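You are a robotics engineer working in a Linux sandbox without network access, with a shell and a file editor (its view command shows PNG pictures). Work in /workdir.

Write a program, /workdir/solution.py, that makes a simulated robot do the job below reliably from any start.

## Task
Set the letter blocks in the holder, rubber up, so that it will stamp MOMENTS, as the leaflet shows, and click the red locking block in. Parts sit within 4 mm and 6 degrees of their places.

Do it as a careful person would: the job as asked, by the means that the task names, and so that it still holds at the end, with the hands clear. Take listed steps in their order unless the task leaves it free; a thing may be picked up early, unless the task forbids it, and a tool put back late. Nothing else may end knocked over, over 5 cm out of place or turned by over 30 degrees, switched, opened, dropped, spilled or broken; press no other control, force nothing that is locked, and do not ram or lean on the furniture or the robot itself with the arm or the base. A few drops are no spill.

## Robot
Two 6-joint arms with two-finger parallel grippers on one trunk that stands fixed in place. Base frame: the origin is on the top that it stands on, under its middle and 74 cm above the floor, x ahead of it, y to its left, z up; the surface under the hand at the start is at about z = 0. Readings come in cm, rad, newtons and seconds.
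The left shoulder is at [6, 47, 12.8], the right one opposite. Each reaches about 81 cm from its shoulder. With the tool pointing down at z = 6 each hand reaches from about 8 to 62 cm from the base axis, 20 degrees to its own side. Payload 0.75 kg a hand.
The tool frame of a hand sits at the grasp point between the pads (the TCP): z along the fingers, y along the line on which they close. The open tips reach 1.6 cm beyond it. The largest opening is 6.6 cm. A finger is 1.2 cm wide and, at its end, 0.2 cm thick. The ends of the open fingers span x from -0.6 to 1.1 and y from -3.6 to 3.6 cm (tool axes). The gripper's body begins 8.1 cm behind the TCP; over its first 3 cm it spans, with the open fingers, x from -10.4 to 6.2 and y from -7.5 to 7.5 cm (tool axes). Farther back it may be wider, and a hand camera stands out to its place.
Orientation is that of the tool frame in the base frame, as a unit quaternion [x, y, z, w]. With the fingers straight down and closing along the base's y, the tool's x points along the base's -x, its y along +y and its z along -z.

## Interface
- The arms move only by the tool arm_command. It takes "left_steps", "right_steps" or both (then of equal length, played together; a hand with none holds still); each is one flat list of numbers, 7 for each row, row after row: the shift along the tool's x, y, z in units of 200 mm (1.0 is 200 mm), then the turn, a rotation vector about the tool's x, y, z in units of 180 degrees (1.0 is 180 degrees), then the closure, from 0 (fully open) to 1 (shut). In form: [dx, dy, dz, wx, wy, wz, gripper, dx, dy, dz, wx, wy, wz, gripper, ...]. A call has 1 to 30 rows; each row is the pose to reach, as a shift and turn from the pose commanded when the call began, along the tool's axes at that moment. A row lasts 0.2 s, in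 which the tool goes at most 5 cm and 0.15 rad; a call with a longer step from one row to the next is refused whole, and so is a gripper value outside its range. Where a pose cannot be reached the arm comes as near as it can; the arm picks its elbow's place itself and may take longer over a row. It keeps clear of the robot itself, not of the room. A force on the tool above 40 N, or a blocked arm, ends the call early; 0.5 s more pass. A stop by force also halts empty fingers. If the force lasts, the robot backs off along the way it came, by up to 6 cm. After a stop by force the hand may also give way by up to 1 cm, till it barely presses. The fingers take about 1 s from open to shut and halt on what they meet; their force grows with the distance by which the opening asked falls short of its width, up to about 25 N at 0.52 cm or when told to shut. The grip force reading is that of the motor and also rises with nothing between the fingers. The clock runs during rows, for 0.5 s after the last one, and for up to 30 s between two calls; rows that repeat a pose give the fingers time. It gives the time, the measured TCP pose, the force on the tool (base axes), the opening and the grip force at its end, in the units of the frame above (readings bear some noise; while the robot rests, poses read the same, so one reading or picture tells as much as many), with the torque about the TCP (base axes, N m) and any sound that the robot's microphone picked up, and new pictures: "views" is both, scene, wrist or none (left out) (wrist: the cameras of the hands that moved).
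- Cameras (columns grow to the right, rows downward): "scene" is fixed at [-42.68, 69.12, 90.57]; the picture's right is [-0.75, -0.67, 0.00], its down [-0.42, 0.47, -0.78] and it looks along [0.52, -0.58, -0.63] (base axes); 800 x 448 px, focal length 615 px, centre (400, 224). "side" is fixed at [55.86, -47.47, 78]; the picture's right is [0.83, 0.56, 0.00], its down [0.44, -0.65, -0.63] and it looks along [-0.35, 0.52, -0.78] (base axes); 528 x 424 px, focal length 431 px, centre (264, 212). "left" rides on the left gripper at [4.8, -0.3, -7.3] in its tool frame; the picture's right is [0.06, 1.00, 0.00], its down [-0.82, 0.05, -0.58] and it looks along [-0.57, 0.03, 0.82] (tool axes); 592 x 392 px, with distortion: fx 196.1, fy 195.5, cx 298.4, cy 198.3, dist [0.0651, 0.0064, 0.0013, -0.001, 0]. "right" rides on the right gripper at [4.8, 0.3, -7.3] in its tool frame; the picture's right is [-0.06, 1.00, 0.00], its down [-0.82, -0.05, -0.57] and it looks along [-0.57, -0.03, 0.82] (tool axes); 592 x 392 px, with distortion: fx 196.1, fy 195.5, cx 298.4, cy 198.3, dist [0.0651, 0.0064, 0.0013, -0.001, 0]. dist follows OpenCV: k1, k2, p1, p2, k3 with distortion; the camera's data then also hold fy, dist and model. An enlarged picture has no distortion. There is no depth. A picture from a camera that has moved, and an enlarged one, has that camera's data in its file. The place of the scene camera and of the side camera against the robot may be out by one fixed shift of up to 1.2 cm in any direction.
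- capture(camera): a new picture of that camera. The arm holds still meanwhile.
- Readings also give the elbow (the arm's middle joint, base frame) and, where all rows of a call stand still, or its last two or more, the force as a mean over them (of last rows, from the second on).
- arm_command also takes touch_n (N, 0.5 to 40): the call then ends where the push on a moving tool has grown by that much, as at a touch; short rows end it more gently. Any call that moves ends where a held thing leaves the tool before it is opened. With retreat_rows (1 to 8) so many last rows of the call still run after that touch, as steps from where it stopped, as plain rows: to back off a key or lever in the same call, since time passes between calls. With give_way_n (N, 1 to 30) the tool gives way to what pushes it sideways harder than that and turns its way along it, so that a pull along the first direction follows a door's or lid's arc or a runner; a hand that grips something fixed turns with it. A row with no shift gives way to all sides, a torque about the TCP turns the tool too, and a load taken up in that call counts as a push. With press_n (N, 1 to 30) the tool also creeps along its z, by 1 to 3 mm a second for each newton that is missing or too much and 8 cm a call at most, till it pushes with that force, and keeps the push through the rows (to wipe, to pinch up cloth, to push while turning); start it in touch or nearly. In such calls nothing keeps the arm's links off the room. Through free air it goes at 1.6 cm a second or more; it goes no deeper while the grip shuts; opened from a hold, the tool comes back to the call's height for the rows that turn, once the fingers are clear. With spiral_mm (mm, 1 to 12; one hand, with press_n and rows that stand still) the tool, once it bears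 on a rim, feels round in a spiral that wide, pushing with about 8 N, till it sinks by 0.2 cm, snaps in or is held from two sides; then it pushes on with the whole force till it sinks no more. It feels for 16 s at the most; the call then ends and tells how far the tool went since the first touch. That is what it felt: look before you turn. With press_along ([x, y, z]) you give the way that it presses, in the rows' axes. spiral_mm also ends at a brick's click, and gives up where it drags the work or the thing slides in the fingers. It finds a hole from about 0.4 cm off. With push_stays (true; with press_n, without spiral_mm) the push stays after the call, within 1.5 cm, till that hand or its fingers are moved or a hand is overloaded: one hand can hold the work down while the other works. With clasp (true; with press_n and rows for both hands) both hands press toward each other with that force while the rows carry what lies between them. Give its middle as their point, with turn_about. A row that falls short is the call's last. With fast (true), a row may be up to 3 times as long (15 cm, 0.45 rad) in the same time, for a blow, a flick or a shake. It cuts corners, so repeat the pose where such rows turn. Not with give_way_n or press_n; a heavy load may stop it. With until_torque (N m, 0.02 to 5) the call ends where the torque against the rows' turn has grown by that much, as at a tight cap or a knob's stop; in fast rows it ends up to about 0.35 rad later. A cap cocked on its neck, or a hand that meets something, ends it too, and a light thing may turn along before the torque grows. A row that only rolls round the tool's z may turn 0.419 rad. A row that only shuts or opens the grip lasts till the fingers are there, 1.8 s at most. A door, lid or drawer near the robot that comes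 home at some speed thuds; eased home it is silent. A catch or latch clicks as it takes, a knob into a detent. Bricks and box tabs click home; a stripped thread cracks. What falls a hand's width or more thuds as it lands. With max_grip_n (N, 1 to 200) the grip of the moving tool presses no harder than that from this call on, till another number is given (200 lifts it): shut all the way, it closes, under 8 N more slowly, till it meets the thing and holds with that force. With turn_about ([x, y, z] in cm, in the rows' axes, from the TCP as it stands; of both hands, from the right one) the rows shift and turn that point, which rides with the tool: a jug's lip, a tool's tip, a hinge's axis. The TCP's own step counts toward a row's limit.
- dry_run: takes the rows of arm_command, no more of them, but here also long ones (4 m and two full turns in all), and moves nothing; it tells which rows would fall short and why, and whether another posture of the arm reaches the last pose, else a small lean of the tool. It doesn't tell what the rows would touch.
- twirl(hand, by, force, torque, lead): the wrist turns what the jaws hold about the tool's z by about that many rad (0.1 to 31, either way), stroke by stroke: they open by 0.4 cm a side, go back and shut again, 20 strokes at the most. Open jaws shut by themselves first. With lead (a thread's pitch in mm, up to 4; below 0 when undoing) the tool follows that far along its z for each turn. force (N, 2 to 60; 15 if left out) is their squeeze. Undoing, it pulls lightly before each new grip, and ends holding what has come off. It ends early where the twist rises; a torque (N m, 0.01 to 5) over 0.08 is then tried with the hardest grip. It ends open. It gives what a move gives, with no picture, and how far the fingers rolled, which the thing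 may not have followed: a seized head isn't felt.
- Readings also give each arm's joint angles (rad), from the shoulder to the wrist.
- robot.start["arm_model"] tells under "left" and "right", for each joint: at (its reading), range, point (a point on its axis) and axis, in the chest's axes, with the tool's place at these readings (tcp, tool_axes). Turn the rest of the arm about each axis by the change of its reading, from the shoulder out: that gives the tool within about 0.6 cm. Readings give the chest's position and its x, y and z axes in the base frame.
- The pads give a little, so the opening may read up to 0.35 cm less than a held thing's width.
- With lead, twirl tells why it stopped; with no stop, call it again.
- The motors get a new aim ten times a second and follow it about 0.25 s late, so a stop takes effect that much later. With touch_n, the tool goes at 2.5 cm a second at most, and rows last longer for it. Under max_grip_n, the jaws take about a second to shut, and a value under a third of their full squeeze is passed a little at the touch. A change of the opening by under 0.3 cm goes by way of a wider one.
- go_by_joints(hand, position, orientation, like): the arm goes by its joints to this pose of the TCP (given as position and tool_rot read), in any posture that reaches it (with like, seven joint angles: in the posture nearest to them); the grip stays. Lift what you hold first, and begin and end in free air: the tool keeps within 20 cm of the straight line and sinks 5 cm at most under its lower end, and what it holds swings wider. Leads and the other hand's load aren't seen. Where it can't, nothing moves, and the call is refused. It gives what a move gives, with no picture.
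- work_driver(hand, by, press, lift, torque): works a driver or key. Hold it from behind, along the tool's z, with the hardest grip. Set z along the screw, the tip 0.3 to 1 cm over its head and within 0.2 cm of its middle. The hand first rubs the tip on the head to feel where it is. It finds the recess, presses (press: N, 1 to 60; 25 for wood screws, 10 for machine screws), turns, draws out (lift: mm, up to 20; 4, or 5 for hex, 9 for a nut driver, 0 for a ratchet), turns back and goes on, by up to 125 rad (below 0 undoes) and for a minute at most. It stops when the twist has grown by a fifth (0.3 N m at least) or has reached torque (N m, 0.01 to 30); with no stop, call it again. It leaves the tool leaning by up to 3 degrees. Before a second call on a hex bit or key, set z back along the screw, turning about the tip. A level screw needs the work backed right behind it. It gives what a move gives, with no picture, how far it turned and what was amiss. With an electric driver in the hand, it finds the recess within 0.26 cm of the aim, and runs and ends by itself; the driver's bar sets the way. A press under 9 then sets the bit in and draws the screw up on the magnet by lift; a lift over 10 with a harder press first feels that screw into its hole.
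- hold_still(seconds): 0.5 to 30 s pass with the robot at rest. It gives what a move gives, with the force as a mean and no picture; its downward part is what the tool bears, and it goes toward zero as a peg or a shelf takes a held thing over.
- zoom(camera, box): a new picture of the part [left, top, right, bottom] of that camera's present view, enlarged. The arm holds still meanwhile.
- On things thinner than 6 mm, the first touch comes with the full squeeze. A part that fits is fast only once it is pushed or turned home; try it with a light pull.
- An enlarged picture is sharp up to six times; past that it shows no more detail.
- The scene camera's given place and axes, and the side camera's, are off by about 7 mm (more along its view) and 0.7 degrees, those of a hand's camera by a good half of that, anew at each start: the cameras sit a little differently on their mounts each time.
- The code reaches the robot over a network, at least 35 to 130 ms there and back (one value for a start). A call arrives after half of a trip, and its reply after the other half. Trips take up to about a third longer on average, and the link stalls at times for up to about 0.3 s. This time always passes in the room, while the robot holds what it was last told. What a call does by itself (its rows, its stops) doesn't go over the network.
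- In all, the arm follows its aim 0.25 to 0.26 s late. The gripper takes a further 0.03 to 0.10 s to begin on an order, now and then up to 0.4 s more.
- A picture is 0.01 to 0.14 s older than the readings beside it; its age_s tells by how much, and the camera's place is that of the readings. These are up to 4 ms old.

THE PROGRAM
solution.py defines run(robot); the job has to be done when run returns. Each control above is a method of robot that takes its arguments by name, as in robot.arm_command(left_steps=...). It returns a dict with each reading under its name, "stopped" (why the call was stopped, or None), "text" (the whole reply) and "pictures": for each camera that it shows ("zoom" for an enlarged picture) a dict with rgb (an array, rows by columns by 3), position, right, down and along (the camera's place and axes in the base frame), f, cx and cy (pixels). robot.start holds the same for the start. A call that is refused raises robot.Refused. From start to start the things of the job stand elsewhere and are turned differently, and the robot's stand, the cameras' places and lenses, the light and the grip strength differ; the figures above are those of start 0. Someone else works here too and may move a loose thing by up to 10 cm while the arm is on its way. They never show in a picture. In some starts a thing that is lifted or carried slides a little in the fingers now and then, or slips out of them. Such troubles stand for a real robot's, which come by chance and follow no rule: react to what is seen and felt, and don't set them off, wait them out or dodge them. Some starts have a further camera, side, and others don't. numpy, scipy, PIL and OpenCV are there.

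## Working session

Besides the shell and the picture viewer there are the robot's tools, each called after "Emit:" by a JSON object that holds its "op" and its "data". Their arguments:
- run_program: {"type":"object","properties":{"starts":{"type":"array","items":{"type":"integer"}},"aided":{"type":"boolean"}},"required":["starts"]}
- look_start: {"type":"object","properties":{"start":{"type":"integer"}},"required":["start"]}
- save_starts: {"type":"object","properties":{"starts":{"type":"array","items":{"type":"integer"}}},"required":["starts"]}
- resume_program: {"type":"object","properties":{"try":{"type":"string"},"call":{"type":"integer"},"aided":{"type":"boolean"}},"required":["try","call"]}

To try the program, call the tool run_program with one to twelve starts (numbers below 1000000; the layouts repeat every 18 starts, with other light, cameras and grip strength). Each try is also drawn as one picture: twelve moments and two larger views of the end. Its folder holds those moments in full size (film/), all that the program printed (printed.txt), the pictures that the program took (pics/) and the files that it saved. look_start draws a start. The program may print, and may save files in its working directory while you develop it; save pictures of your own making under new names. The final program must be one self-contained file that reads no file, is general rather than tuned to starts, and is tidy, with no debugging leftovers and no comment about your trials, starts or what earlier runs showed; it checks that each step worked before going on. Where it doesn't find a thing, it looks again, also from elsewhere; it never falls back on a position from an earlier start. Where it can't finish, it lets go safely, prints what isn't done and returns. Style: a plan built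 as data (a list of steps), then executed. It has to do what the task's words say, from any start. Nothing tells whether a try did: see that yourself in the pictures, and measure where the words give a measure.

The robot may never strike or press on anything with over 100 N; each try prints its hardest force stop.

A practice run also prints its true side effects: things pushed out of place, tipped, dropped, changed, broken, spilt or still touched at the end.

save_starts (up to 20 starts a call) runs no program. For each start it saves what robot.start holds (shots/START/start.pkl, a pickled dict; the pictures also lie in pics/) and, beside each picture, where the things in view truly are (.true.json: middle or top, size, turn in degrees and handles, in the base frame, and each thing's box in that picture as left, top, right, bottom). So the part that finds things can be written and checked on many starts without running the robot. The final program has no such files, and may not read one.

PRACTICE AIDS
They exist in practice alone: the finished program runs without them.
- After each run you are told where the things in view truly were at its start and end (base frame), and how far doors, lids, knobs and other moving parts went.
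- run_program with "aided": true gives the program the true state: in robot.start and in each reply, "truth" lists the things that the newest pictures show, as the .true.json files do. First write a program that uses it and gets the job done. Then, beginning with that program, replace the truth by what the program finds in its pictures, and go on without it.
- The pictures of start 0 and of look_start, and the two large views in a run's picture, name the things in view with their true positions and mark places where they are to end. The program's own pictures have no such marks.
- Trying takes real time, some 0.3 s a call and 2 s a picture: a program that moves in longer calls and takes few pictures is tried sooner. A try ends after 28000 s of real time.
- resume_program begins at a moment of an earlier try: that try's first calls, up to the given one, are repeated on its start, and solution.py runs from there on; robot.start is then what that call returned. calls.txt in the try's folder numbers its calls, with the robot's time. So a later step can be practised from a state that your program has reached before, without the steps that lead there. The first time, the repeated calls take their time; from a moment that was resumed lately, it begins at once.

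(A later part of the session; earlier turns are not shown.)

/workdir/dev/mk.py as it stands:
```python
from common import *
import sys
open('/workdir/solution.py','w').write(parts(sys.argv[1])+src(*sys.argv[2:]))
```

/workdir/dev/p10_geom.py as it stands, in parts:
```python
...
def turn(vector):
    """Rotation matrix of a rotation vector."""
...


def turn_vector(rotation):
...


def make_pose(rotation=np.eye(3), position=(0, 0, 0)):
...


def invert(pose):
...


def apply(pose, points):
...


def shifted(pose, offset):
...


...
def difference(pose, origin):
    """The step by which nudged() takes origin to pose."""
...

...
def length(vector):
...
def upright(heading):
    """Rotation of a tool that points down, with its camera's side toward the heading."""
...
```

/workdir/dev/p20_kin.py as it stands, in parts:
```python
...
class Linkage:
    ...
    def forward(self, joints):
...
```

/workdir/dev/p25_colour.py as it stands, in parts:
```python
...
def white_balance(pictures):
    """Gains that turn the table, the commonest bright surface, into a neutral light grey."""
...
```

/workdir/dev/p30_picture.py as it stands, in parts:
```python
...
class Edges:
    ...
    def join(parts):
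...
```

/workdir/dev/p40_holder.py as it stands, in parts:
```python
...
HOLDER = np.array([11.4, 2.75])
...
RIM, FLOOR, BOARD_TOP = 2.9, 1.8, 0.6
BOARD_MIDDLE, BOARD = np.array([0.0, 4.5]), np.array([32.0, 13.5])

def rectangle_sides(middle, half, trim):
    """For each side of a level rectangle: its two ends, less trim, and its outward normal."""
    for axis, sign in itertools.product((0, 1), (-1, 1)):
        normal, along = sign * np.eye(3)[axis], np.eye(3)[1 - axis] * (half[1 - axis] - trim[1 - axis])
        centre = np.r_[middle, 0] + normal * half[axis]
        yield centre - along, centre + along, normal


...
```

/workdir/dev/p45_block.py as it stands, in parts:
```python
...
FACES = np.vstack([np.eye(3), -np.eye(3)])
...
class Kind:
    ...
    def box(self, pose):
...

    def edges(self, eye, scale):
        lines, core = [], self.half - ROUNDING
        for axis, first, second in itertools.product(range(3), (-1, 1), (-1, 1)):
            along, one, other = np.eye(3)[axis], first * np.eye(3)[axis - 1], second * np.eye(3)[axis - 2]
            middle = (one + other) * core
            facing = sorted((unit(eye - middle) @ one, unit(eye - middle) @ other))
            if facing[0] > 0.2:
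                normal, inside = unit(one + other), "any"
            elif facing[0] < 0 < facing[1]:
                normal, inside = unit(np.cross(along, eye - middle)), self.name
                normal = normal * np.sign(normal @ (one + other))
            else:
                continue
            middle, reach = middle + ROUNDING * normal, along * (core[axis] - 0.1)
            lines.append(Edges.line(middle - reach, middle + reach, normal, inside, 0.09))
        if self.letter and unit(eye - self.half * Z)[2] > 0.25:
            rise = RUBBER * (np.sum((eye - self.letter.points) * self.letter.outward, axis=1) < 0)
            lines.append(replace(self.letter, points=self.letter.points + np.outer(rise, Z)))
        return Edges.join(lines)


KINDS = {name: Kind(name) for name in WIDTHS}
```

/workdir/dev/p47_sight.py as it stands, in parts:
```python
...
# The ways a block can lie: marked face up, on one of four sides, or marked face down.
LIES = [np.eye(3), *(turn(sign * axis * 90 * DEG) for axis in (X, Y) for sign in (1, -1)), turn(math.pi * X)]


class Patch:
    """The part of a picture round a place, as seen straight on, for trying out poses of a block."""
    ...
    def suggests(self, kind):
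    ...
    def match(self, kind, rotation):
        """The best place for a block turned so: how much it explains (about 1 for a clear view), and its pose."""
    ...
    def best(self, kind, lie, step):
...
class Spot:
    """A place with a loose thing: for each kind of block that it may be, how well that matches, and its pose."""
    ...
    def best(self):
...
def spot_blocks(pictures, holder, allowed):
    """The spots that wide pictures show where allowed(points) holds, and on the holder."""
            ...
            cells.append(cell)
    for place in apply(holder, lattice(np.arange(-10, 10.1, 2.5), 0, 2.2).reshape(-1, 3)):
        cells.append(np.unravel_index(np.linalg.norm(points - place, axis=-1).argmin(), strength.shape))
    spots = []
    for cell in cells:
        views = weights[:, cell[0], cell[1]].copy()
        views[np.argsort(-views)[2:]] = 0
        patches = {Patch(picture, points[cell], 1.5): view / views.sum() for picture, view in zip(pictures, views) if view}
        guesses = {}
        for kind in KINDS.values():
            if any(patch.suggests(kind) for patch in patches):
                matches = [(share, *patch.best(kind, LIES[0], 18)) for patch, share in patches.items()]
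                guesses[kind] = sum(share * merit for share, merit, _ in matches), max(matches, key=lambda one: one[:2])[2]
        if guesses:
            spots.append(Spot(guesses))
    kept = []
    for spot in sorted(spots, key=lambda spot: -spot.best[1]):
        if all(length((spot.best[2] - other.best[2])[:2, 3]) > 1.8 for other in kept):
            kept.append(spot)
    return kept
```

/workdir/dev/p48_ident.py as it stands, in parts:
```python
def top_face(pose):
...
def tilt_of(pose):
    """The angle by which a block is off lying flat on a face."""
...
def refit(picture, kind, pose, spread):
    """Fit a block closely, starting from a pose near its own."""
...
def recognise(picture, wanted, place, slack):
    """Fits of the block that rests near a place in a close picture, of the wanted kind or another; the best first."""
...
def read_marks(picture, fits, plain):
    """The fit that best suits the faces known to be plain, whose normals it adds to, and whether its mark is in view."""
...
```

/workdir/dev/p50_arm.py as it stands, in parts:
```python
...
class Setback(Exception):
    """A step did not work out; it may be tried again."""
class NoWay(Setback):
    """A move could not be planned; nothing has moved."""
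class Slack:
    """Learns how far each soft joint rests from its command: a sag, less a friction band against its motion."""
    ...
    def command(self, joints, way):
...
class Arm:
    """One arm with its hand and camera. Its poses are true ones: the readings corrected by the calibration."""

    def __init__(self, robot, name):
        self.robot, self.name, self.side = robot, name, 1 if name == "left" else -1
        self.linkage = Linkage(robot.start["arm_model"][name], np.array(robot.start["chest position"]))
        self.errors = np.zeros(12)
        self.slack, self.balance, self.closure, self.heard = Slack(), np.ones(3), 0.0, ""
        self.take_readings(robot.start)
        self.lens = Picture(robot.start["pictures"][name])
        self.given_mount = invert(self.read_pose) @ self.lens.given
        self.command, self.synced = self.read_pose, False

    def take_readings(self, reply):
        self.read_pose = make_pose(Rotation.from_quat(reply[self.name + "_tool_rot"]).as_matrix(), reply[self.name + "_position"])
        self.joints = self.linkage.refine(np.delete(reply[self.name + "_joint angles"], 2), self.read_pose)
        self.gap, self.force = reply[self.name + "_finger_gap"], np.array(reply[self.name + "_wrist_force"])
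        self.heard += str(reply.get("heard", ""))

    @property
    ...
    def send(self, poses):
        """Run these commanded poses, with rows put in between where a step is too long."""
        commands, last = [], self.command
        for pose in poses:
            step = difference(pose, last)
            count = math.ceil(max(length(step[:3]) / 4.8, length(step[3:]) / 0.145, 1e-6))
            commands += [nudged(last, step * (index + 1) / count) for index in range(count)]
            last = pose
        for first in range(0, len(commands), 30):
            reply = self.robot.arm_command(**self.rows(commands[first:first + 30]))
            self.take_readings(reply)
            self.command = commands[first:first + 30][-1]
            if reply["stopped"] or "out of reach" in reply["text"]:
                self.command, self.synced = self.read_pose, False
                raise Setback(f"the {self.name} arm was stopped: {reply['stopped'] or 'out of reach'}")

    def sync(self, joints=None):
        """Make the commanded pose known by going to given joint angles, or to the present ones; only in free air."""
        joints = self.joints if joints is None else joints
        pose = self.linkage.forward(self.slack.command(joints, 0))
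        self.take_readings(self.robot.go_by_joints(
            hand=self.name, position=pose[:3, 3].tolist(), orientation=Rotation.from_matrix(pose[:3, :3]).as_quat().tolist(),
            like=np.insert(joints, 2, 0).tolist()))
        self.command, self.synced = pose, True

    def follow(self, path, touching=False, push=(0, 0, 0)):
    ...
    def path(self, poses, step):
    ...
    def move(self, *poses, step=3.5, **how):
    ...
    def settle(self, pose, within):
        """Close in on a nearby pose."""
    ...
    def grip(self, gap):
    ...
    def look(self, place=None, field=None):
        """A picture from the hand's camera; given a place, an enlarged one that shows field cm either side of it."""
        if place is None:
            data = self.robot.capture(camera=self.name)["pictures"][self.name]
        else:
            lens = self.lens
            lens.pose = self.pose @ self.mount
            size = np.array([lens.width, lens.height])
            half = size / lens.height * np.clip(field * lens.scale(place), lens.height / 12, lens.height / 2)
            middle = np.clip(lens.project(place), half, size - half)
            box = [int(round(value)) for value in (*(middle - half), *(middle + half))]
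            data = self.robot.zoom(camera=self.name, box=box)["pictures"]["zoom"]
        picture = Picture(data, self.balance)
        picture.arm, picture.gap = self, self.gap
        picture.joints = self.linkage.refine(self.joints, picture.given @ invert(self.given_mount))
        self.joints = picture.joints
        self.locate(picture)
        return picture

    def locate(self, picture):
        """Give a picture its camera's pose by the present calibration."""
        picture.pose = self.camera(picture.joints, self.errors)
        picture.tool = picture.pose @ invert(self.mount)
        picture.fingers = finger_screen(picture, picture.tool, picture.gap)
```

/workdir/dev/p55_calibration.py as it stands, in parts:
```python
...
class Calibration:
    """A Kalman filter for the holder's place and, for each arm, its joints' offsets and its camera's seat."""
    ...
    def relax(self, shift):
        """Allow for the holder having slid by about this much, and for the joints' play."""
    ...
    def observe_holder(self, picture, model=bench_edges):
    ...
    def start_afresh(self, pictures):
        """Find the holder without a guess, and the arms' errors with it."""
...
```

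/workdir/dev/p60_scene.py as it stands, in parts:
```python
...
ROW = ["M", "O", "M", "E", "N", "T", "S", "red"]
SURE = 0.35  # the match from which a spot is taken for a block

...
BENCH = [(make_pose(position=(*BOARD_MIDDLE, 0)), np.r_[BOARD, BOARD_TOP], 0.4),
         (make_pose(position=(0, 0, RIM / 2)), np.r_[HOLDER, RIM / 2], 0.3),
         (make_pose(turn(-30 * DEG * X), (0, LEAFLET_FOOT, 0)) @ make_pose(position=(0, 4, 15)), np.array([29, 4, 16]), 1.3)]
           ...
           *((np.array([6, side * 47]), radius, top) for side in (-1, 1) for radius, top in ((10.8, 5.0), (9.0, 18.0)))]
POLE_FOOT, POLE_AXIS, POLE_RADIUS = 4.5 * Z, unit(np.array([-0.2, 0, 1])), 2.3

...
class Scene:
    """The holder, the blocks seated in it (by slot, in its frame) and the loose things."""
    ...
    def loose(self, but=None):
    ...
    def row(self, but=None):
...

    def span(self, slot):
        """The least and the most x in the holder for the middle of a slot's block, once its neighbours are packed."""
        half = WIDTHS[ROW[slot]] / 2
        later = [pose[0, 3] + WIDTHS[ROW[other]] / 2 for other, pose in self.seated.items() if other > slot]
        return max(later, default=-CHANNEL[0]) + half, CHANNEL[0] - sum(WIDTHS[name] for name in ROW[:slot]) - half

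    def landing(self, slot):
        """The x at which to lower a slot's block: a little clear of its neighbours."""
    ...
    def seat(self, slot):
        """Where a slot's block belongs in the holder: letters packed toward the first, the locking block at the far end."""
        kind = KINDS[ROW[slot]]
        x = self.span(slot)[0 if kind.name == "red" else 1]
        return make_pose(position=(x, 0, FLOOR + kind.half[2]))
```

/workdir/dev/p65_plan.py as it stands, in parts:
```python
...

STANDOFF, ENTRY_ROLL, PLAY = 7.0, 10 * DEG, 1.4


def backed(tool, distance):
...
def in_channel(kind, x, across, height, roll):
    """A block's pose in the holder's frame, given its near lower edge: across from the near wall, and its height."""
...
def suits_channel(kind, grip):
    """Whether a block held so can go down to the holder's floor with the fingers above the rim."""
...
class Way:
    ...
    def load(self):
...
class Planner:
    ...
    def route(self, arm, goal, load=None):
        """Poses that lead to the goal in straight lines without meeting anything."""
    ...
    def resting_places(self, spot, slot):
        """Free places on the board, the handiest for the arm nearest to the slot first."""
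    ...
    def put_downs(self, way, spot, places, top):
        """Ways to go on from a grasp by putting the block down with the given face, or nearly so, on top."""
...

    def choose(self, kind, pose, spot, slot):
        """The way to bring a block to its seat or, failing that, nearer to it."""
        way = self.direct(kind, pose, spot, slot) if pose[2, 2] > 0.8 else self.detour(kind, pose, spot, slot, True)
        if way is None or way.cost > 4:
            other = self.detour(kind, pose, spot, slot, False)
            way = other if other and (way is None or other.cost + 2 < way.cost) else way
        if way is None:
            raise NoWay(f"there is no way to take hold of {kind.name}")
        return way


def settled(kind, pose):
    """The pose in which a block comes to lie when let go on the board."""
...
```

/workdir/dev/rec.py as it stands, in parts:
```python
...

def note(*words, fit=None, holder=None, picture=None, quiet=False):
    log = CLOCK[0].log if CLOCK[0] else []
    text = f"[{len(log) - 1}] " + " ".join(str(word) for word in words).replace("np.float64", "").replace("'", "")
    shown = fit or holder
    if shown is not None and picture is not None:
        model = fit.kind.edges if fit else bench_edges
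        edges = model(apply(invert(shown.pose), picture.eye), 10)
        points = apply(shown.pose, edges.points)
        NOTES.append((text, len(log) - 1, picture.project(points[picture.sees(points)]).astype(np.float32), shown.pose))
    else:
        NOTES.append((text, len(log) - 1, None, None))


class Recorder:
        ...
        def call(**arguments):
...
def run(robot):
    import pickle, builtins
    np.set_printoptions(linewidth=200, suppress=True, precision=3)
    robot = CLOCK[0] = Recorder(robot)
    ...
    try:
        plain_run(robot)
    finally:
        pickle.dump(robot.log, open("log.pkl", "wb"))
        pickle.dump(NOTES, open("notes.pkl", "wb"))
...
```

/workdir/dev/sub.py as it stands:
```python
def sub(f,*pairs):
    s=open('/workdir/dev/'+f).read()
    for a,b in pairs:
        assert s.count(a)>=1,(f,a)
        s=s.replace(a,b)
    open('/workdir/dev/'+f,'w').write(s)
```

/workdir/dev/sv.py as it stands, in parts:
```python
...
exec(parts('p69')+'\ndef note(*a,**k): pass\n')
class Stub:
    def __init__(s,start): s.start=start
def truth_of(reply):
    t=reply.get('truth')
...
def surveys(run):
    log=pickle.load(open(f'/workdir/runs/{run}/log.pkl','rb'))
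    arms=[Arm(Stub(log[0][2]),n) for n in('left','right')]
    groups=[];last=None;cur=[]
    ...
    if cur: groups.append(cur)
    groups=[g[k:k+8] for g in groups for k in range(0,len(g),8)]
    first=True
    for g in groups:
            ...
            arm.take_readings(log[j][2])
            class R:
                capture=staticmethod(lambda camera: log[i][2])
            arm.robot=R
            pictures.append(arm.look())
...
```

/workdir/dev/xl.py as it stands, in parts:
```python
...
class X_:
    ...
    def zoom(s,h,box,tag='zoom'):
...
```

View /workdir/v/a.png

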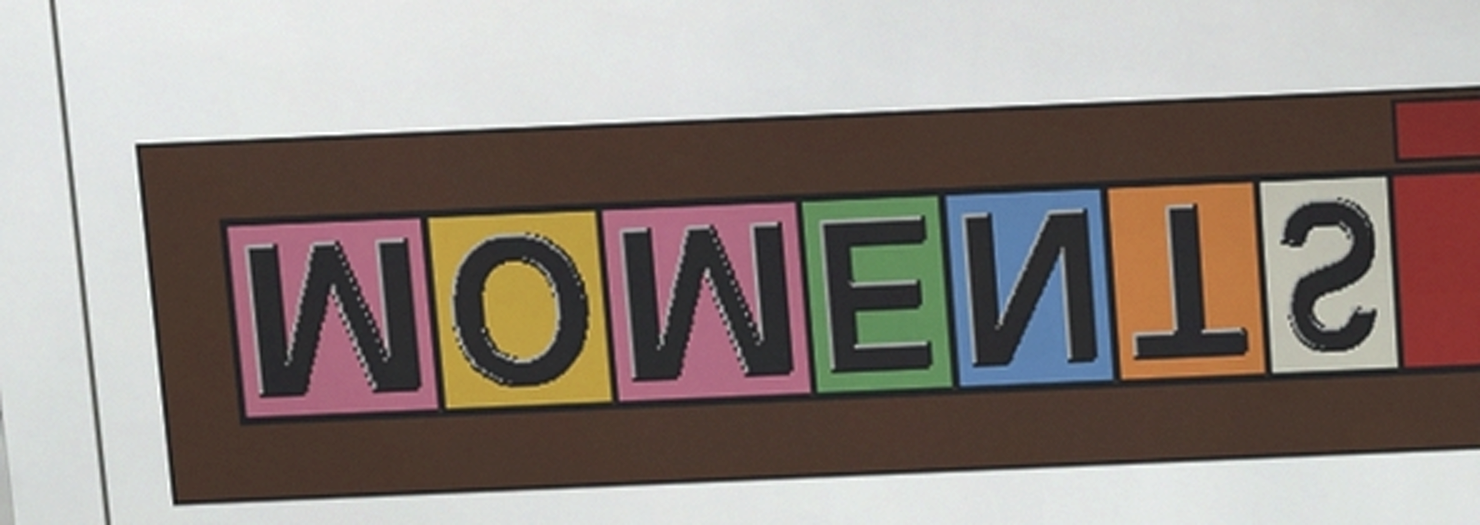

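```bash
cd /workdir/dev
python - <<'EOF'
from sub import sub
sub('p47_sight.py',
('''        guesses = {}
        for kind in KINDS.values():
            if any(patch.suggests(kind) for patch in patches):
                matches = [(share, *patch.best(kind, LIES[0], 18)) for patch, share in patches.items()]
                guesses[kind] = sum(share * merit for share, merit, _ in matches), max(matches, key=lambda one: one[:2])[2]
''','''        guesses = {}
        for kind in KINDS.values():
            if any(patch.suggests(kind) for patch in patches):
                matches = [(share, *patch.best(kind, LIES[0], 18)) for patch, share in patches.items()]
                merit, pose = sum(share * merit for share, merit, _ in matches), max(matches, key=lambda one: one[:2])[2]
                guesses[kind] = merit - LOOKALIKE * on_holder(holder, pose), pose
'''),
('''math.pi * X)]

''','''math.pi * X)]
LOOKALIKE = 0.45  # how much of a match the holder's own wood and red mark can account for

'''))
sub('p40_holder.py',
('''def rectangle_sides(''','''def on_holder(holder, pose):
    return bool(np.all(np.abs((invert(holder) @ pose)[:2, 3]) < HOLDER + 0.3))


def rectangle_sides('''))
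sub('p60_scene.py',
('''    def span(self, slot):''','''    def resting_point(self, pose):
        """About where the middle of a block is that lies at this x and y: on the holder, the board or the table."""
        holder = self.calibration.holder()
        on_board = np.all(np.abs((invert(holder) @ pose)[:2, 3] - BOARD_MIDDLE) < BOARD + 1)
        return np.r_[pose[:2, 3], 3.5 if on_holder(holder, pose) else 1.9 if on_board else 1.4]

    def span(self, slot):'''))
sub('p50_arm.py',
('''    def take_readings(self, reply):''','''    def call(self, control, **arguments):
        try:
            return getattr(self.robot, control)(**arguments)
        except self.robot.Refused as refusal:
            raise Setback(f"{control} was refused: {refusal}") from refusal

    def take_readings(self, reply):'''),
('self.robot.arm_command(**self','self.call("arm_command", **self'),
('''        self.take_readings(self.robot.go_by_joints(
            hand=self.name, position=pose[:3, 3].tolist(), orientation=Rotation.from_matrix(pose[:3, :3]).as_quat().tolist(),
            like=np.insert(joints, 2, 0).tolist()))
        self.command, self.synced = pose, True
''','''        self.synced = True
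        self.take_readings(self.call("go_by_joints", hand=self.name, position=pose[:3, 3].tolist(),
                                     orientation=Rotation.from_matrix(pose[:3, :3]).as_quat().tolist(),
                                     like=np.insert(self.joints, 2, 0).tolist()))
        self.command = pose
'''),
('''    def sync(self, joints=None):
        """Make the commanded pose known by going to given joint angles, or to the present ones; only in free air."""
        joints = self.joints if joints is None else joints
        pose = self.linkage.forward(self.slack.command(joints, 0))
''','''    def sync(self):
        """Make the commanded pose known by commanding the present joint angles; only in free air."""
        pose = self.linkage.forward(self.slack.command(self.joints, 0))
'''),
('self.robot.capture(camera=self.name)','self.call("capture", camera=self.name)'),
('self.robot.zoom(camera=self.name, box=box)','self.call("zoom", camera=self.name, box=box)'))
sub('sv.py',('class Stub:\n','class Stub:\n    Refused=KeyboardInterrupt\n'),('            class R:\n','            class R:\n                Refused=KeyboardInterrupt\n'),('g[k:k+8] for g in groups for k in range(0,len(g),8)','g for g in groups'))
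sub('rec.py',('shown.pose))\n    else','shown.pose, (picture.arm.name, picture.arm.balance, picture.pose, picture.tool, picture.gap, picture.boxes)))\n    else'),('None, None))','None, None, None))'))
EOF
cat > p70_job.py <<'EOF'


# ---------------------------------------------------------------- the job

# Views of the table for the left hand, mirrored for the right: x, y, z, heading and lean in degrees.
SURVEY = [(31, 41, 22, 85, -5), (31, 25, 22, 85, 5), (31, 13, 21, 70, 5), (17, 7, 22, 65, 0), (16, 29, 24, 80, 10)]
SURVEY_CHANGES = [(4, -4, -3, -25, 10), (-4, 4, -3, 25, -10)]


class Job:
    def __init__(self, robot):
        self.arms = [Arm(robot, name) for name in ("left", "right")]
        self.calibration = Calibration(self.arms)
        self.scene = Scene(self.calibration)
        self.planner = Planner(self.arms, self.scene)
        self.held, self.locked, self.mistaken = None, False, []

    # -------- moving about

    @staticmethod
    def parking(arm):
        return make_pose(upright(arm.side * 90 * DEG), (27, arm.side * 44, 22))

    def park(self, arms=None):
        for arm in arms or self.arms:
            if not arm.synced:
                arm.sync()
            if length((arm.pose - self.parking(arm))[:3, 3]) > 3:
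                arm.move(*self.planner.route(arm, self.parking(arm)))

    def travel(self, arm, goal):
        self.park([other for other in self.arms if other is not arm])
        arm.move(*self.planner.route(arm, goal, self.held.load if self.held else None))

    def withdraw(self, arm):
        """Take the hand up, clear of the things on the table."""
        rise = 9.5 - arm.pose[2, 3]
        if rise > 0.5:
            for poses in ([backed(arm.pose, min(rise, STANDOFF))], [shifted(arm.pose, rise * Z)], [backed(arm.pose, 4)]):
                poses = [shifted(arm.pose, min(rise, 2.5) * Z)] * arm.holding + poses
                if arm.path(poses, 1.5):
                    return arm.move(*poses, step=1.5, touching=True)

    def go_to_view(self, place, faces=(), eyes=()):
        """Bring a hand's camera to look at a place, at one of the faces and not from the earlier eyes; gives the arm."""
        for arm, tool in self.planner.views(place, faces, eyes)[:20]:
            try:
                self.travel(arm, tool)
                return arm
            except NoWay:
                continue
        raise NoWay("there is no way to look at a block closely")

    # -------- looking

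    def survey(self, attempt=0):
        """Look over the whole table for the holder and the loose blocks; later attempts look from more places."""
        self.park()
        pictures, views = [], list(SURVEY)
        if attempt > 1:
            views += list(np.add(SURVEY[::-1], SURVEY_CHANGES[attempt % 2]))
        for arm in self.arms:
            arm.grip(OPEN_GAP)
            for x, y, z, heading, lean in views:
                try:
                    self.travel(arm, make_pose(turn(lean * DEG * Y) @ upright(arm.side * heading * DEG), (x, arm.side * y, z)))
                except NoWay:
                    continue
                pictures.append(arm.look())
            if not self.scene.surveyed:
                arm.whiten([picture for picture in pictures if picture.arm is arm])
        supports = [0]
        if self.scene.surveyed:
            self.calibration.relax(0.5)
            for picture in pictures:
                picture.boxes = self.scene.row()
            supports = [self.calibration.observe_holder(picture).support for picture in pictures]
        if np.percentile(supports, 65) < 0.45:
            supports = self.calibration.start_afresh(pictures)
        if np.percentile(supports, 65) < 0.45:
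            raise Setback("the holder is not in sight")
        self.scene.surveyed = True
        for picture in pictures:
            picture.arm.locate(picture)
            picture.boxes = self.scene.row() + [POST]
        self.scene.spots = spot_blocks(pictures, self.calibration.holder(), self.scene.allows)
        note("survey", np.round(supports, 2), self.calibration.state[:3].round(2), *[f"{s.best[0].name}:{s.best[1]:.2f}{s.best[2][:2, 3].round().astype(int)}" for s in self.scene.spots if s.best[1] > 0.25])  # dev

    def examine(self, spot, kind):
        """Look at a spot closely, from more sides till its block shows its marked face; tell if it is of this kind."""
        pose, eyes, plain, faces, found = spot.guesses[kind][1], [], [], [], None
        least = 1.25 if on_holder(self.calibration.holder(), pose) else 0
        for _ in range(3):
            place = pose[:3, 3] if found else self.scene.resting_point(pose)
            picture = self.go_to_view(place, faces, eyes).look(place, 4.8)
            picture.boxes = self.scene.row()
            eyes.append(picture.eye)
            fits = recognise(picture, kind, place, 2.0)
            note("examine", kind.name, picture.arm.name, place.round(1), [(f.kind.name, round(f.merit, 2), round(f.support, 2), round(tilt_of(f.pose) / DEG), top_face(f.pose).astype(int).tolist()) for f in fits[:3]], fit=fits[0] if fits else None, picture=picture)  # dev
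            fits = [fit for fit in fits if fit.merit + fit.support > least]
            if not fits:
                if found or len(eyes) > 1:
                    break
                continue
            found, marked = read_marks(picture, fits, plain)
            pose = found.pose
            if marked:
                break
            unseen = [face for face in FACES @ pose[:3, :3].T if face[2] > -0.5 and all(face @ other < 0.7 for other in plain)]
            faces = [face for face in unseen if face @ pose[:3, 2] > 0.7] or unseen
        if found:
            spot.guesses = {found.kind: (1.0, pose)}
        else:
            self.scene.spots.remove(spot)
        return found is not None and found.kind is kind

    def find(self, kind):
        """A spot with a loose block of this kind, looked at closely; one that lies on the holder comes first."""
        def rank(spot):
            merit, pose = spot.guesses[kind]
            tried = any(other is kind and length((pose - place)[:2, 3]) < 1.5 for other, place in self.mistaken)
            return tried, merit < SURE or not on_holder(self.calibration.holder(), pose), -min(merit, 0.6), pose[1, 3]

        spots = [spot for spot in self.scene.spots if spot.guesses.get(kind, (-1,))[0] > max(spot.best[1] - 0.3, -0.2)]
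        for spot in sorted(spots, key=rank)[:3]:
            merit, pose = spot.guesses[kind]
            if self.examine(spot, kind):
                return spot
            self.mistaken.append((kind, pose))
            if merit > 0.45:
                break
        raise Setback(f"{kind.name} is not in sight")

    def follow_up(self, arm, kind, pose, doubt):
        """See again where a loose block lies, before the hand comes nearer."""
        picture = arm.look(pose[:3, 3], 3.4)
        fit = refit(picture, kind, pose, [doubt, doubt, doubt, 0.03, 0.03, 0.04])
        note("follow", round(fit.merit, 2), round(fit.support, 2), difference(fit.pose, pose)[:3].round(2), (difference(fit.pose, pose)[3:] / DEG).round(1), fit=fit, picture=picture)  # dev
        if fit.merit < 0.4 or fit.support < 0.35:
            raise Setback(f"{kind.name} is no longer where it was")
        return fit.pose

    def measure_grip(self, picture):
        """See how the held block sits in the fingers; tell whether the picture shows that."""
        way, axes = self.held, np.kron(np.eye(2), picture.tool[:3, :3])
        if not way.arm.holding:
            raise Setback(f"{way.kind.name} has slipped out of the fingers")
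        pose = picture.tool @ invert(way.grip)
        picture.boxes = []
        fit = refit(picture, way.kind, pose, axes @ np.diag([0.25, 0.08, 0.25, 0.02, 0.08, 0.02]) ** 2 @ axes.T)
        if fit.merit < 0.5 or fit.support < 0.45:
            patch = Patch(picture, pose[:3, 3], 1.5)
            _, guess = max((patch.match(way.kind, turn(angle * DEG * picture.tool[:3, 1]) @ pose[:3, :3])
                            for angle in range(-45, 46, 5)), key=lambda one: one[0])
            other = refit(picture, way.kind, guess, axes @ np.diag([0.5, 0.1, 0.6, 0.03, 0.12, 0.03]) ** 2 @ axes.T)
            fit = max(fit, other, key=lambda one: one.merit + one.support)
        note("grip", round(fit.merit, 2), round(fit.support, 2), (axes.T @ difference(fit.pose, pose) / np.repeat([1, DEG], 3)).round(2), fit=fit, picture=picture)  # dev
        seen = fit.merit > 0.3 and fit.support > 0.3
        if seen:
            way.grip = invert(fit.pose) @ picture.tool
        return seen

    def sight_holder(self, picture, boxes):
        """The holder's pose as this picture shows it."""
        picture.boxes = boxes + self.scene.loose()
        self.calibration.relax(0.15)
        fit = self.calibration.observe_holder(picture)
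        note("holder", round(fit.support, 2), fit.count, difference(fit.pose, self.calibration.holder())[:3].round(2), (difference(fit.pose, self.calibration.holder())[3:] / DEG).round(1), holder=fit, picture=picture)  # dev
        if fit.support < 0.35:
            raise Setback("the holder is not where it was")
        return fit.pose

    def sight_seated(self, picture, holder, slot, boxes=()):
        """Tell whether the picture shows a slot's block sitting in the channel, and note how far along it is."""
        kind, pose = KINDS[ROW[slot]], self.scene.seated[slot]
        picture.boxes = [*self.scene.row(but=slot), *boxes, (holder @ BENCH[1][0] @ make_pose(position=-0.1 * Z), BENCH[1][1])]
        fit = refit(picture, kind, holder @ pose, [0.2, 0.2, 0.15, 0.03, 0.03, 0.02])
        error = difference(invert(holder) @ fit.pose, self.scene.seat(slot))
        note("seated", kind.name, round(fit.merit, 2), round(fit.support, 2), error[:3].round(2), (error[3:] / DEG).round(1), fit=fit, picture=picture)  # dev
        sits = fit.merit > 0.25 and fit.support > 0.35 and np.abs(error[1:3]).max() < 0.4 and length(error[3:]) < 6 * DEG
        if sits:
            self.scene.seated[slot] = shifted(self.scene.seat(slot), error[0] * X)
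        return sits

    def confirm(self, slots, arm=None):
        """Check from above that these blocks sit in their slots, first with the given arm as it stands."""
        eyes = []
        for _ in range(3):
            place = apply(self.calibration.holder(), np.mean([self.scene.seat(slot)[:3, 3] for slot in slots], axis=0))
            picture = (arm or self.go_to_view(place, [Z], eyes)).look(place, 7)
            holder = self.sight_holder(picture, self.scene.row())
            slots = [slot for slot in slots if not self.sight_seated(picture, holder, slot)]
            slots = [slot for slot in slots if not (self.locked and ROW[slot] == "red")]
            if not slots:
                return
            arm, eyes = None, eyes + [picture.eye]
        for slot in slots:
            del self.scene.seated[slot]
        raise Setback(f"{ROW[slots[0]]} does not sit in its slot")

    # -------- handling a block

    def take(self, way, spot):
        arm, pose = way.arm, way.pose
        self.travel(arm, backed(pose @ way.grip, STANDOFF))
        arm.grip(way.width + PLAY)
        for distance, doubt in ((2.2, 0.35), (0, 0.15), (0, 0.15)):
            pose = self.follow_up(arm, way.kind, pose, doubt)
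            arm.settle(backed(pose @ way.grip, distance), 0.12)
        arm.grip(0)
        note("took", arm.gap, difference(arm.pose, pose @ way.grip)[:3].round(2))  # dev
        if abs(arm.gap - way.width + 0.1) > 0.3:
            raise Setback(f"{way.kind.name} is not held squarely")
        self.scene.spots.remove(spot)
        self.held = replace(way, pose=pose)
        self.withdraw(arm)

    def let_go(self):
        way, self.held = self.held, None
        way.arm.grip(way.width + PLAY)
        self.withdraw(way.arm)

    def put_down(self):
        """Stand the held block at its resting place; gives its new spot."""
        way, arm = self.held, self.held.arm
        tool = way.rest @ way.grip
        self.travel(arm, backed(tool, STANDOFF))
        arm.move(shifted(tool, 2.5 * Z), step=2.0)
        self.measure_grip(arm.look((arm.pose @ invert(way.grip))[:3, 3], 3.4))
        rest = tool @ invert(way.grip)
        tool = shifted(tool, (way.kind.lowest(way.rest) - way.kind.lowest(rest)) * Z)
        arm.settle(shifted(tool, 0.7 * Z), 0.15)
        arm.move(tool, step=0.5, touching=True)
        spot = Spot({way.kind: (1.0, settled(way.kind, rest))})
        self.let_go()
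        self.scene.spots.append(spot)
        return spot

    def seat(self, slot):
        """Put the held block into the channel, one edge first, and slide it to its place."""
        way, arm, kind = self.held, self.held.arm, self.held.kind
        holder = self.calibration.holder()

        def tool(x, across, height, roll=ENTRY_ROLL):
            return holder @ in_channel(kind, x, across, height, roll) @ way.grip

        def block():
            return invert(holder) @ arm.pose @ invert(way.grip)

        def sight(field):
            nonlocal holder
            pose = arm.pose @ invert(way.grip)
            picture = arm.look(pose[:3, 3], field)
            holder = self.sight_holder(picture, self.scene.row() + [(pose, kind.half + 0.3)])
            if not self.measure_grip(picture) or not suits_channel(kind, way.grip):
                raise Setback(f"{kind.name} has slid in the fingers")
            return picture

        x = self.scene.landing(slot)
        aside = 0 if slot + 1 in self.scene.seated else 0.7
        self.travel(arm, tool(x - aside, 0.25, RIM + 2.7))
        sight(20)
        if not aside:
            arm.settle(tool(x, 0.25, RIM + 2.0), 0.05)
        for _ in range(4):
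            arm.settle(tool(x - aside, 0.25, RIM + 0.6), 0.15)
            picture = sight(6)
            if slot - 1 in self.scene.seated:
                self.sight_seated(picture, holder, slot - 1, [kind.box(arm.pose @ invert(way.grip))])
            x = self.scene.landing(slot)
            arm.settle(tool(x, 0.25, RIM + 0.3), 0.06)
            arm.settle(tool(x, 0.25, RIM - 0.3), 0.06)
            note("entry", (difference(arm.pose, tool(x, 0.25, RIM - 0.3)) / np.repeat([1, DEG], 3)).round(2), arm.force)  # dev
            arm.move(tool(x, -0.3, RIM - 0.3), tool(x, -0.3, RIM - 0.75, ENTRY_ROLL / 3), step=0.25, touching=True)
            note("in", block()[:3, 3].round(2), (turn_vector(block()[:3, :3]) / DEG).round(1), arm.force)  # dev
            if block()[2, 3] - kind.half[2] < RIM - 0.35:
                break
            arm.move(tool(x, 0.25, RIM + 0.6), step=0.5, touching=True)
        else:
            raise Setback(f"{kind.name} does not go into the channel")
        across = block()[1, 3] + 0.08
        arm.move(tool(x, across, FLOOR, 0), step=0.4, touching=True)
        home = self.scene.seat(slot)[0, 3] + (-0.3 if kind.name == "red" else 0.3)
        arm.move(tool(home, across, FLOOR, 0), step=0.3, touching=True)
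        note("home", (block()[:3, 3] - self.scene.seat(slot)[:3, 3]).round(2), (turn_vector(block()[:3, :3]) / DEG).round(1), arm.force)  # dev
        if kind.name == "red":
            self.click(arm, tool(home, across, FLOOR, 0))
        else:
            arm.move(tool(block()[0, 3] - LAST_GAP * (ROW[slot + 1] == "red"), across, FLOOR, 0), touching=True)
        self.scene.seated[slot] = self.scene.seat(slot)
        self.let_go()

    def click(self, arm, tool):
        """Press the seated locking block down, harder each time, till it clicks."""
        for force in (16, 22, 28):
            if not self.heard_click():
                arm.move(tool, touching=True, push=-force * Z)
                note("press", force, arm.heard, arm.force)  # dev
                arm.move(arm.pose if self.heard_click() else tool, touching=True)
        if not self.heard_click():
            raise Setback("the locking block does not click")

    def heard_click(self):
        self.locked = any(sound in arm.heard for arm in self.arms for sound in ("snap", "click"))
        return self.locked

    def set_block(self, slot):
        """Find a slot's block and bring it to its seat, by way of the board where it has to be turned or handed over."""
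        if slot in self.scene.seated:
            return self.confirm([slot])
        kind = KINDS[ROW[slot]]
        spot = self.find(kind)
        for _ in range(5):
            way = self.planner.choose(kind, spot.best[2], spot, slot)
            note("way", kind.name, way.arm.name, round(way.cost, 1), round(math.acos(min(1, -(way.pose @ way.grip)[2, 2])) / DEG), None if way.rest is None else way.rest[:2, 3].round(1))  # dev
            self.take(way, spot)
            if way.rest is None:
                self.seat(slot)
                return self.confirm([slot], way.arm)
            spot = self.put_down()
            if not self.examine(spot, kind):
                break
        raise Setback(f"{kind.name} did not come to lie as it should")

    def check_row(self, count):
        """See that the first count blocks still sit in their slots, and set again any that was found out of it."""
        for slot in range(count):
            if slot not in self.scene.seated:
                self.set_block(slot)
        for slots in np.array_split(range(count), 3):
            self.confirm(slots.tolist())

    def free_hands(self):
        """After a setback: take the hands up, with whatever they hold put down."""
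        if self.held and self.heard_click() and self.held.kind.name == "red":
            self.scene.seated[len(ROW) - 1], self.held = self.scene.seat(len(ROW) - 1), None
        if self.held and not self.held.arm.holding:
            self.held = None
        for arm in self.arms:
            if arm.closure == 1 and not (self.held and self.held.arm is arm):
                arm.grip(min(max(arm.gap, 3) + PLAY, OPEN_GAP))
            self.withdraw(arm)
            if not arm.synced:
                arm.sync()
        if self.held:
            self.held = self.planner.way_out(self.held)
            self.put_down()


PLAN = [("find the holder and the blocks", Job.survey, ()),
        *((f"set {name} in slot {slot + 1}", Job.set_block, (slot,)) for slot, name in enumerate(ROW[:-1])),
        ("check the letters", Job.check_row, (len(ROW) - 1,)),
        ("click the red locking block in", Job.set_block, (len(ROW) - 1,)),
        ("check the whole row", Job.check_row, (len(ROW),)),
        ("take the hands clear", Job.park, ())]
ATTEMPTS = 6


def attempt_step(job, title, action, arguments):
    """Try a step, and again after a fresh look round if it fails; tell whether it got done."""
    for attempt in range(ATTEMPTS):
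        try:
            if attempt:
                job.free_hands()
                job.survey(attempt)
            action(job, *arguments)
            return True
        except Setback as setback:
            print(f"{title}: {setback}")
    return False


def run(robot):
    job = Job(robot)
    for index, step in enumerate(PLAN):
        if not attempt_step(job, *step):
            try:
                job.free_hands()
                job.park()
            except Setback as setback:
                print(f"take the hands clear: {setback}")
            print("Not done:", "; ".join(title for title, _, _ in PLAN[index:-1]))
            return
EOF
python - <<'EOF'
from sub import sub
sub('p60_scene.py',('POLE_FOOT, POLE_AXIS,','POST = make_pose(position=4 * Z), np.array([3.5, 3.5, 6])\nPOLE_FOOT, POLE_AXIS,'))
sub('p65_plan.py',('STANDOFF, ENTRY_ROLL, PLAY = 7.0, 10 * DEG, 1.4\n','''STANDOFF = 7.0  # from how far the hand comes straight at a block
ENTRY_ROLL = 10 * DEG  # how much a block leans as it enters the channel
PLAY = 1.4  # how much wider than a block the fingers open
LAST_GAP = 0.2  # how far the last letter is drawn back from the packed row, to share out the channel's spare length
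'''),
('''    def choose(self''','''    def way_out(self, way):
        """A way to put a held block down as it is: on a free place of the board, or else where it was taken from."""
        top = top_face(way.arm.pose @ invert(way.grip))
        ways = self.put_downs(way, None, self.resting_places(None, len(ROW) // 2), top)
        return min(ways, key=lambda other: other.cost, default=replace(way, rest=way.pose))

    def choose(self'''))
sub('p45_block.py',('''    def edges(self, eye''','''    def lowest(self, pose):
        return pose[2, 3] - np.abs(pose[2, :3]) @ self.half

    def edges(self, eye'''))
sub('p50_arm.py',('''    def locate(self, picture):''','''    def whiten(self, pictures):
        """Set the camera's colour balance by these pictures of the table, and correct them."""
        gains = np.float32(white_balance([picture.rgb for picture in pictures]))
        self.balance = self.balance * gains
        for picture in pictures:
            picture.rgb *= gains

    def locate(self, picture):'''))
sub('rec.py',(', quiet=False',''))
EOF
python mk.py p99 rec; python -c "import ast;ast.parse(open('../solution.py').read())"; grep -h -o "heard[^.]*" ../runs/01[67]*/notes.txt | head -2; python - <<'EOF'
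import pickle,glob,collections
C=collections.Counter()
for f in glob.glob('/workdir/runs/017*/log.pkl'):
    for n,a,r in pickle.load(open(f,'rb')):
        if isinstance(r,dict) and r.get('heard'): C[str(r['heard'])]+=1
print(C)
EOF
```

```text
Counter({'snap': 4, 'pop': 2})
```

```bash
cd /workdir/dev; python - <<'EOF'
import pickle,glob
for f in sorted(glob.glob('/workdir/runs/017*/log.pkl')):
    L=pickle.load(open(f,'rb'))
    for i,(n,a,r) in enumerate(L):
        if isinstance(r,dict) and r.get('heard'): print(f[14:26],i,len(L),r['heard'],list(a),[r[k] for k in r if 'wrist_force' in k or 'gap' in k])
EOF
for n in 0 3 8; do echo == $n; tail -7 ../runs/017_start$n/notes.txt; done
```

```text
017_start0/l 258 267 snap ['right_steps'] [[0.5, 0.4, 0.3], 4.38, [0.7, -2.0, -1.5], 2.89]
017_start0/l 259 267 pop ['right_steps'] [[-0.6, -0.7, -1.0], 4.38, [1.5, 0.8, 12.1], 2.92]
017_start0/l 260 267 snap ['right_steps'] [[0.6, 0.1, -0.6], 4.38, [1.1, 1.3, 1.9], 2.92]
017_start0/l 261 267 pop ['right_steps'] [[0.8, 0.9, 0.2], 4.38, [0.9, 1.9, 14.3], 2.92]
017_start3/l 343 349 snap ['right_steps'] [[0.6, 0.7, 1.0], 4.39, [2.9, 4.4, 13.2], 2.86]
017_start8/l 266 273 snap ['left_steps'] [[1.7, -4.3, 6.2], 2.87, [-1.1, 0.0, 0.0], 4.38]
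== 0
[255] entry [-0.03 -0.05 -0.05 -0.03  0.01  0.27] [-0.7  0.8 -0.9]
[256] in [-8.91  0.02  3.58] [ 3.5  0.  -0.4] [ 1.5  2.5 -0.2]
[258] home [-0.03  0.15  0.1 ] [-0.1 -0.4 -0.1] [ 0.7 -2.  -1.5]
[259] press 16 pop [ 1.5  0.8 12.1]
[261] press 22 popsnappop [ 0.9  1.9 14.3]
[265] holder 0.52 96 [-0.    0.01  0.02] [0. 0. 0.]
[265] seated red 0.59 0.86 [-0.05  0.04  0.04] [-0.7 -0.6 -0.4]
== 3
[331] seated S 1.01 0.79 [0.11 0.03 0.18] [0.6 2.2 0.3]
[339] entry [-0.04 -0.03 -0.11  0.04 -0.12  0.16] [ 1.   1.6 -0.1]
[340] in [-8.91 -0.17  3.64] [ 3.5 -0.1 -0.1] [ 1.3  1.4 -0.2]
[342] home [-0.09 -0.07  0.18] [-0.  -0.2  0.1] [-1.8 -5.3 -0.8]
[343] press 16 snap [ 2.9  4.4 13.2]
[347] holder 0.51 99 [-0.  0.  0.] [-0. -0.  0.]
[347] seated red 0.53 0.87 [ 0.03  0.   -0.06] [-0.4 -3.4  0.2]
== 8
[256] seated S 1.28 0.84 [-0.18 -0.02  0.22] [ 0.6  0.8 -1. ]
[262] entry [ 0.   -0.    0.03  0.07  0.03  0.08] [ 1.4 -1.1 -0.3]
[263] in [-9.08 -0.07  3.56] [ 3.5 -0.   0.1] [ 1.6 -0.8  0.1]
[265] home [ 0.05 -0.04  0.01] [-0.  -0.3 -0.2] [ 0.7 -2.7 -0.9]
[266] press 16 snap [ 1.7 -4.3  6.2]
[270] holder 0.52 98 [-0.02  0.01  0.02] [ 0.  0. -0.]
[270] seated red 0.71 0.85 [0.07 0.01 0.01] [-0.4 -1.6 -0.3]
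```

```bash
cd /workdir/dev; python - <<'EOF'
import pickle,glob,numpy as np
from scipy.spatial.transform import Rotation as R
np.set_printoptions(suppress=True,precision=2,linewidth=200)
for f,a0,a1 in (('017_start0',256,264),('017_start3',341,346),('017_start8',264,269),('016_start11',269,274)):
    L=pickle.load(open(f'/workdir/runs/{f}/log.pkl','rb')); print(f)
    h=[k for k in L[a0][1] if 'steps' in k][0][:-6]
    R0=R.from_quat(L[a0][2][h+'_tool_rot']); p0=np.array(L[a0][2][h+'_position']); print(' tool z',R0.as_matrix()[:,2],p0)
    for i in range(a0,a1):
        n,a,r=L[i]
        if n!='arm_command': continue
        print(' ',i,r.get('heard'),np.array(r[h+'_position'])-p0,np.degrees((R.from_quat(r[h+'_tool_rot'])*R0.inv()).as_rotvec()),r[h+'_wrist_force'],r[h+'_ft_torque'],r[h+'_finger_gap'],r[h+'_finger_force'])
print([l for l in pickle.load(open('/workdir/runs/017_start0/log.pkl','rb'))[259][2]['text'].split('\n') if 'hear' in l or 'pop' in l])
for f in sorted(glob.glob('/workdir/runs/0[01][0-4]*/log.pkl')+glob.glob('/workdir/runs/00[5-9]*/log.pkl')):
    L=pickle.load(open(f,'rb'))
    for i,e in enumerate(L):
        r=e['r'] if isinstance(e,dict) else e[2]
        if isinstance(r,dict) and r.get('heard'): print(f[14:26],i,r['heard'],e.get('tag') if isinstance(e,dict) else '',[r[k] for k in r if 'wrist_force' in k])
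EOF
```

```text
017_start0
 tool z [ 0.06  0.2  -0.98] [25.49  7.62  5.06]
  256 None [0. 0. 0.] [0. 0. 0.] [1.5, 2.5, -0.2] [-0.05, -0.02, 0.03] 2.9 25.5
  257 None [ 0.15  0.08 -0.33] [0.13 3.47 0.28] [0.0, 1.2, -0.3] [-0.01, -0.02, 0.02] 2.9 25.3
  258 snap [ 0.21  0.33 -0.43] [-0.35  3.64  0.29] [0.7, -2.0, -1.5] [-0.26, 0.1, 0.07] 2.89 25.1
  259 pop [ 0.23  0.37 -0.45] [-0.27  3.58  0.12] [1.5, 0.8, 12.1] [-0.06, 0.13, 0.01] 2.92 24.9
  260 snap [ 0.24  0.41 -0.43] [-0.1   3.71  0.38] [1.1, 1.3, 1.9] [-0.04, 0.03, 0.01] 2.92 24.8
  261 pop [ 0.24  0.42 -0.45] [-0.51  3.65  0.28] [0.9, 1.9, 14.3] [0.07, 0.02, 0.01] 2.92 24.9
  262 None [ 0.26  0.41 -0.34] [-0.6   3.57  0.27] [1.1, 2.5, 0.1] [-0.13, 0.01, -0.05] 2.92 25.1
  263 None [ 0.25  0.42 -0.33] [-0.43  3.56  0.28] [-0.5, -0.3, -0.7] [0.05, -0.1, 0.02] 4.37 0.0
017_start3
 tool z [ 0.01  0.23 -0.97] [25.08  3.22  4.94]
  341 None [0. 0. 0.] [0. 0. 0.] [-1.0, -0.2, 0.6] [-0.02, 0.0, 0.0] 2.86 32.9
  342 None [0.04 0.31 0.02] [-0.33 -0.02  0.08] [-1.8, -5.3, -0.8] [0.08, -0.08, 0.01] 2.86 33.0
  343 snap [ 0.03  0.37 -0.15] [-0.49 -0.   -0.09] [2.9, 4.4, 13.2] [-0.4, 0.24, 0.07] 2.86 33.1
  344 None [ 0.02  0.37 -0.13] [-0.49 -0.16 -0.11] [0.5, -1.0, -1.2] [-0.15, 0.06, 0.02] 2.86 32.9
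  345 None [-0.1   0.41 -0.12] [-0.49 -0.18  0.05] [-0.7, -0.6, -0.5] [0.02, -0.01, -0.01] 4.39 0.0
017_start8
 tool z [-0.01 -0.05 -1.  ] [25.14  8.57  5.16]
  264 None [0. 0. 0.] [0. 0. 0.] [-1.4, 2.9, 0.3] [-0.06, -0.08, -0.02] 2.87 32.3
  265 None [ 0.    0.14 -0.06] [-0.41  0.23  0.08] [0.7, -2.7, -0.9] [-0.06, -0.07, 0.02] 2.87 32.3
  266 snap [ 0.01  0.26 -0.21] [-0.4   0.08  0.32] [1.7, -4.3, 6.2] [-0.2, 0.18, -0.02] 2.87 33.2
  267 None [ 0.05  0.22 -0.19] [-0.48 -0.01  0.17] [0.3, 1.0, -1.0] [0.07, 0.12, 0.01] 2.87 33.1
  268 None [ 0.07  0.17 -0.15] [-0.48 -0.01  0.17] [-1.1, 2.0, -0.8] [-0.08, -0.07, 0.03] 4.39 0.1
016_start11
 tool z [ 0.04  0.07 -1.  ] [25.69  3.31  5.02]
  269 None [0. 0. 0.] [0. 0. 0.] [-1.0, 3.5, 0.0] [-0.09, -0.07, -0.04] 2.85 23.7
  270 None [-0.07  0.29 -0.02] [-0.31  0.34 -0.16] [1.4, -3.6, 2.1] [0.08, 0.0, -0.01] 2.85 24.3
  271 snap [-0.03  0.38 -0.15] [-0.24  0.09 -0.16] [2.1, -2.0, 9.4] [-0.11, 0.05, 0.0] 2.85 23.9
  272 None [-0.02  0.38 -0.14] [-0.24  0.09 -0.16] [0.0, 1.8, -0.9] [-0.12, 0.07, 0.05] 2.85 23.7
  273 None [ 0.02  0.37 -0.13] [-0.24 -0.07 -0.09] [-0.5, 2.0, 0.2] [0.0, 0.04, 0.02] 4.4 0.2
['heard: pop']
012_start9/l 41 snap mv [[-2.2, 0.3, 15.9], [0.7, 0.4, -0.5]]
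```

```bash
cd /workdir/dev
python - <<'EOF'
from sub import sub
sub('p50_arm.py',
('''    def __init__(self, robot, name):
        self.robot, self.name, self.side = robot, name, 1 if name == "left" else -1
''','''    def __init__(self, robot, name, sounds):
        self.robot, self.name, self.side, self.sounds = robot, name, 1 if name == "left" else -1, sounds
'''),
('self.slack, self.balance, self.closure, self.heard = Slack(), np.ones(3), 0.0, ""','self.slack, self.balance, self.closure = Slack(), np.ones(3), 0.0'),
('''            return getattr(self.robot, control)(**arguments)
        except self.robot.Refused as refusal:
            raise Setback(f"{control} was refused: {refusal}") from refusal
''','''            reply = getattr(self.robot, control)(**arguments)
        except self.robot.Refused as refusal:
            raise Setback(f"{control} was refused: {refusal}") from refusal
        self.sounds.append(str(reply.get("heard", "")))
        return reply
'''),
('''        self.heard += str(reply.get("heard", ""))
''',''))
sub('sv.py',("Arm(Stub(log[0][2]),n)","Arm(Stub(log[0][2]),n,[])"))
sub('p70_job.py',
('''        self.arms = [Arm(robot, name) for name in ("left", "right")]
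''','''        self.sounds = []
        self.arms = [Arm(robot, name, self.sounds) for name in ("left", "right")]
'''),
('''        self.held, self.locked, self.mistaken = None, False, []
''','''        self.held, self.mistaken = None, []

    @property
    def locked(self):
        """Whether the locking block was heard to snap in, and not to pop out since."""
        heard = " ".join(self.sounds)
        return heard.rfind("snap") > heard.rfind("pop")
'''),
('''            slots = [slot for slot in slots if not self.sight_seated(picture, holder, slot)]
            slots = [slot for slot in slots if not (self.locked and ROW[slot] == "red")]
''','''            self.sight_seated(picture, holder, LOCK) if LOCK in slots else None  # dev
            slots = [slot for slot in slots if not (self.locked if slot == LOCK else self.sight_seated(picture, holder, slot))]
'''),
('''(-0.3 if kind.name == "red" else 0.3)''','''(-0.3 if slot == LOCK else 0.3)'''),
('''        if kind.name == "red":
            self.click(arm, tool(home, across, FLOOR, 0))
        else:
            arm.move(tool(block()[0, 3] - LAST_GAP * (ROW[slot + 1] == "red"), across, FLOOR, 0), touching=True)
''','''        if slot == LOCK:
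            self.click(arm, tool(max(home, block()[0, 3] - 0.1), across, FLOOR, 0))
        else:
            arm.move(tool(block()[0, 3] - LAST_GAP * (slot + 1 == LOCK), across, FLOOR, 0), touching=True)
'''),
('''        for force in (16, 22, 28):
            if not self.heard_click():
                arm.move(tool, touching=True, push=-force * Z)
                note("press", force, arm.heard, arm.force)  # dev
                arm.move(arm.pose if self.heard_click() else tool, touching=True)
        if not self.heard_click():
            raise Setback("the locking block does not click")

    def heard_click(self):
        self.locked = any(sound in arm.heard for arm in self.arms for sound in ("snap", "click"))
        return self.locked
''','''        for force in (7, 11, 15, 19, 24, 30):
            if not self.locked:
                arm.move(tool, touching=True, push=-force * Z)
                note("press", force, "".join(self.sounds), arm.force, difference(arm.pose, tool)[:3].round(2))  # dev
                arm.move(arm.pose if self.locked else tool, touching=True)
        if not self.locked:
            raise Setback("the locking block does not click")
'''),
('''        if self.held and self.heard_click() and self.held.kind.name == "red":
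            self.scene.seated[len(ROW) - 1], self.held = self.scene.seat(len(ROW) - 1), None
''','''        if self.held and self.locked and self.held.kind.name == "red":
            self.scene.seated[LOCK], self.held = self.scene.seat(LOCK), None
'''),
('enumerate(ROW[:-1])','enumerate(ROW[:LOCK])'),
('Job.check_row, (len(ROW) - 1,)','Job.check_row, (LOCK,)'),
('Job.set_block, (len(ROW) - 1,)','Job.set_block, (LOCK,)'))
sub('p60_scene.py',('SURE = 0.35','LOCK = ROW.index("red")\nSURE = 0.35'),('0 if kind.name == "red" else 1','0 if slot == LOCK else 1'))
sub('rec.py',('        pickle.dump(robot.log','        builtins.print("sounds:", *[f"{i}:{r[\'heard\']}" for i, (_, _, r) in enumerate(robot.log) if isinstance(r, dict) and r.get("heard")])\n        pickle.dump(robot.log'))
EOF
python mk.py p99 rec; python -c "import ast;ast.parse(open('../solution.py').read())"
```

```text
(no output)
```

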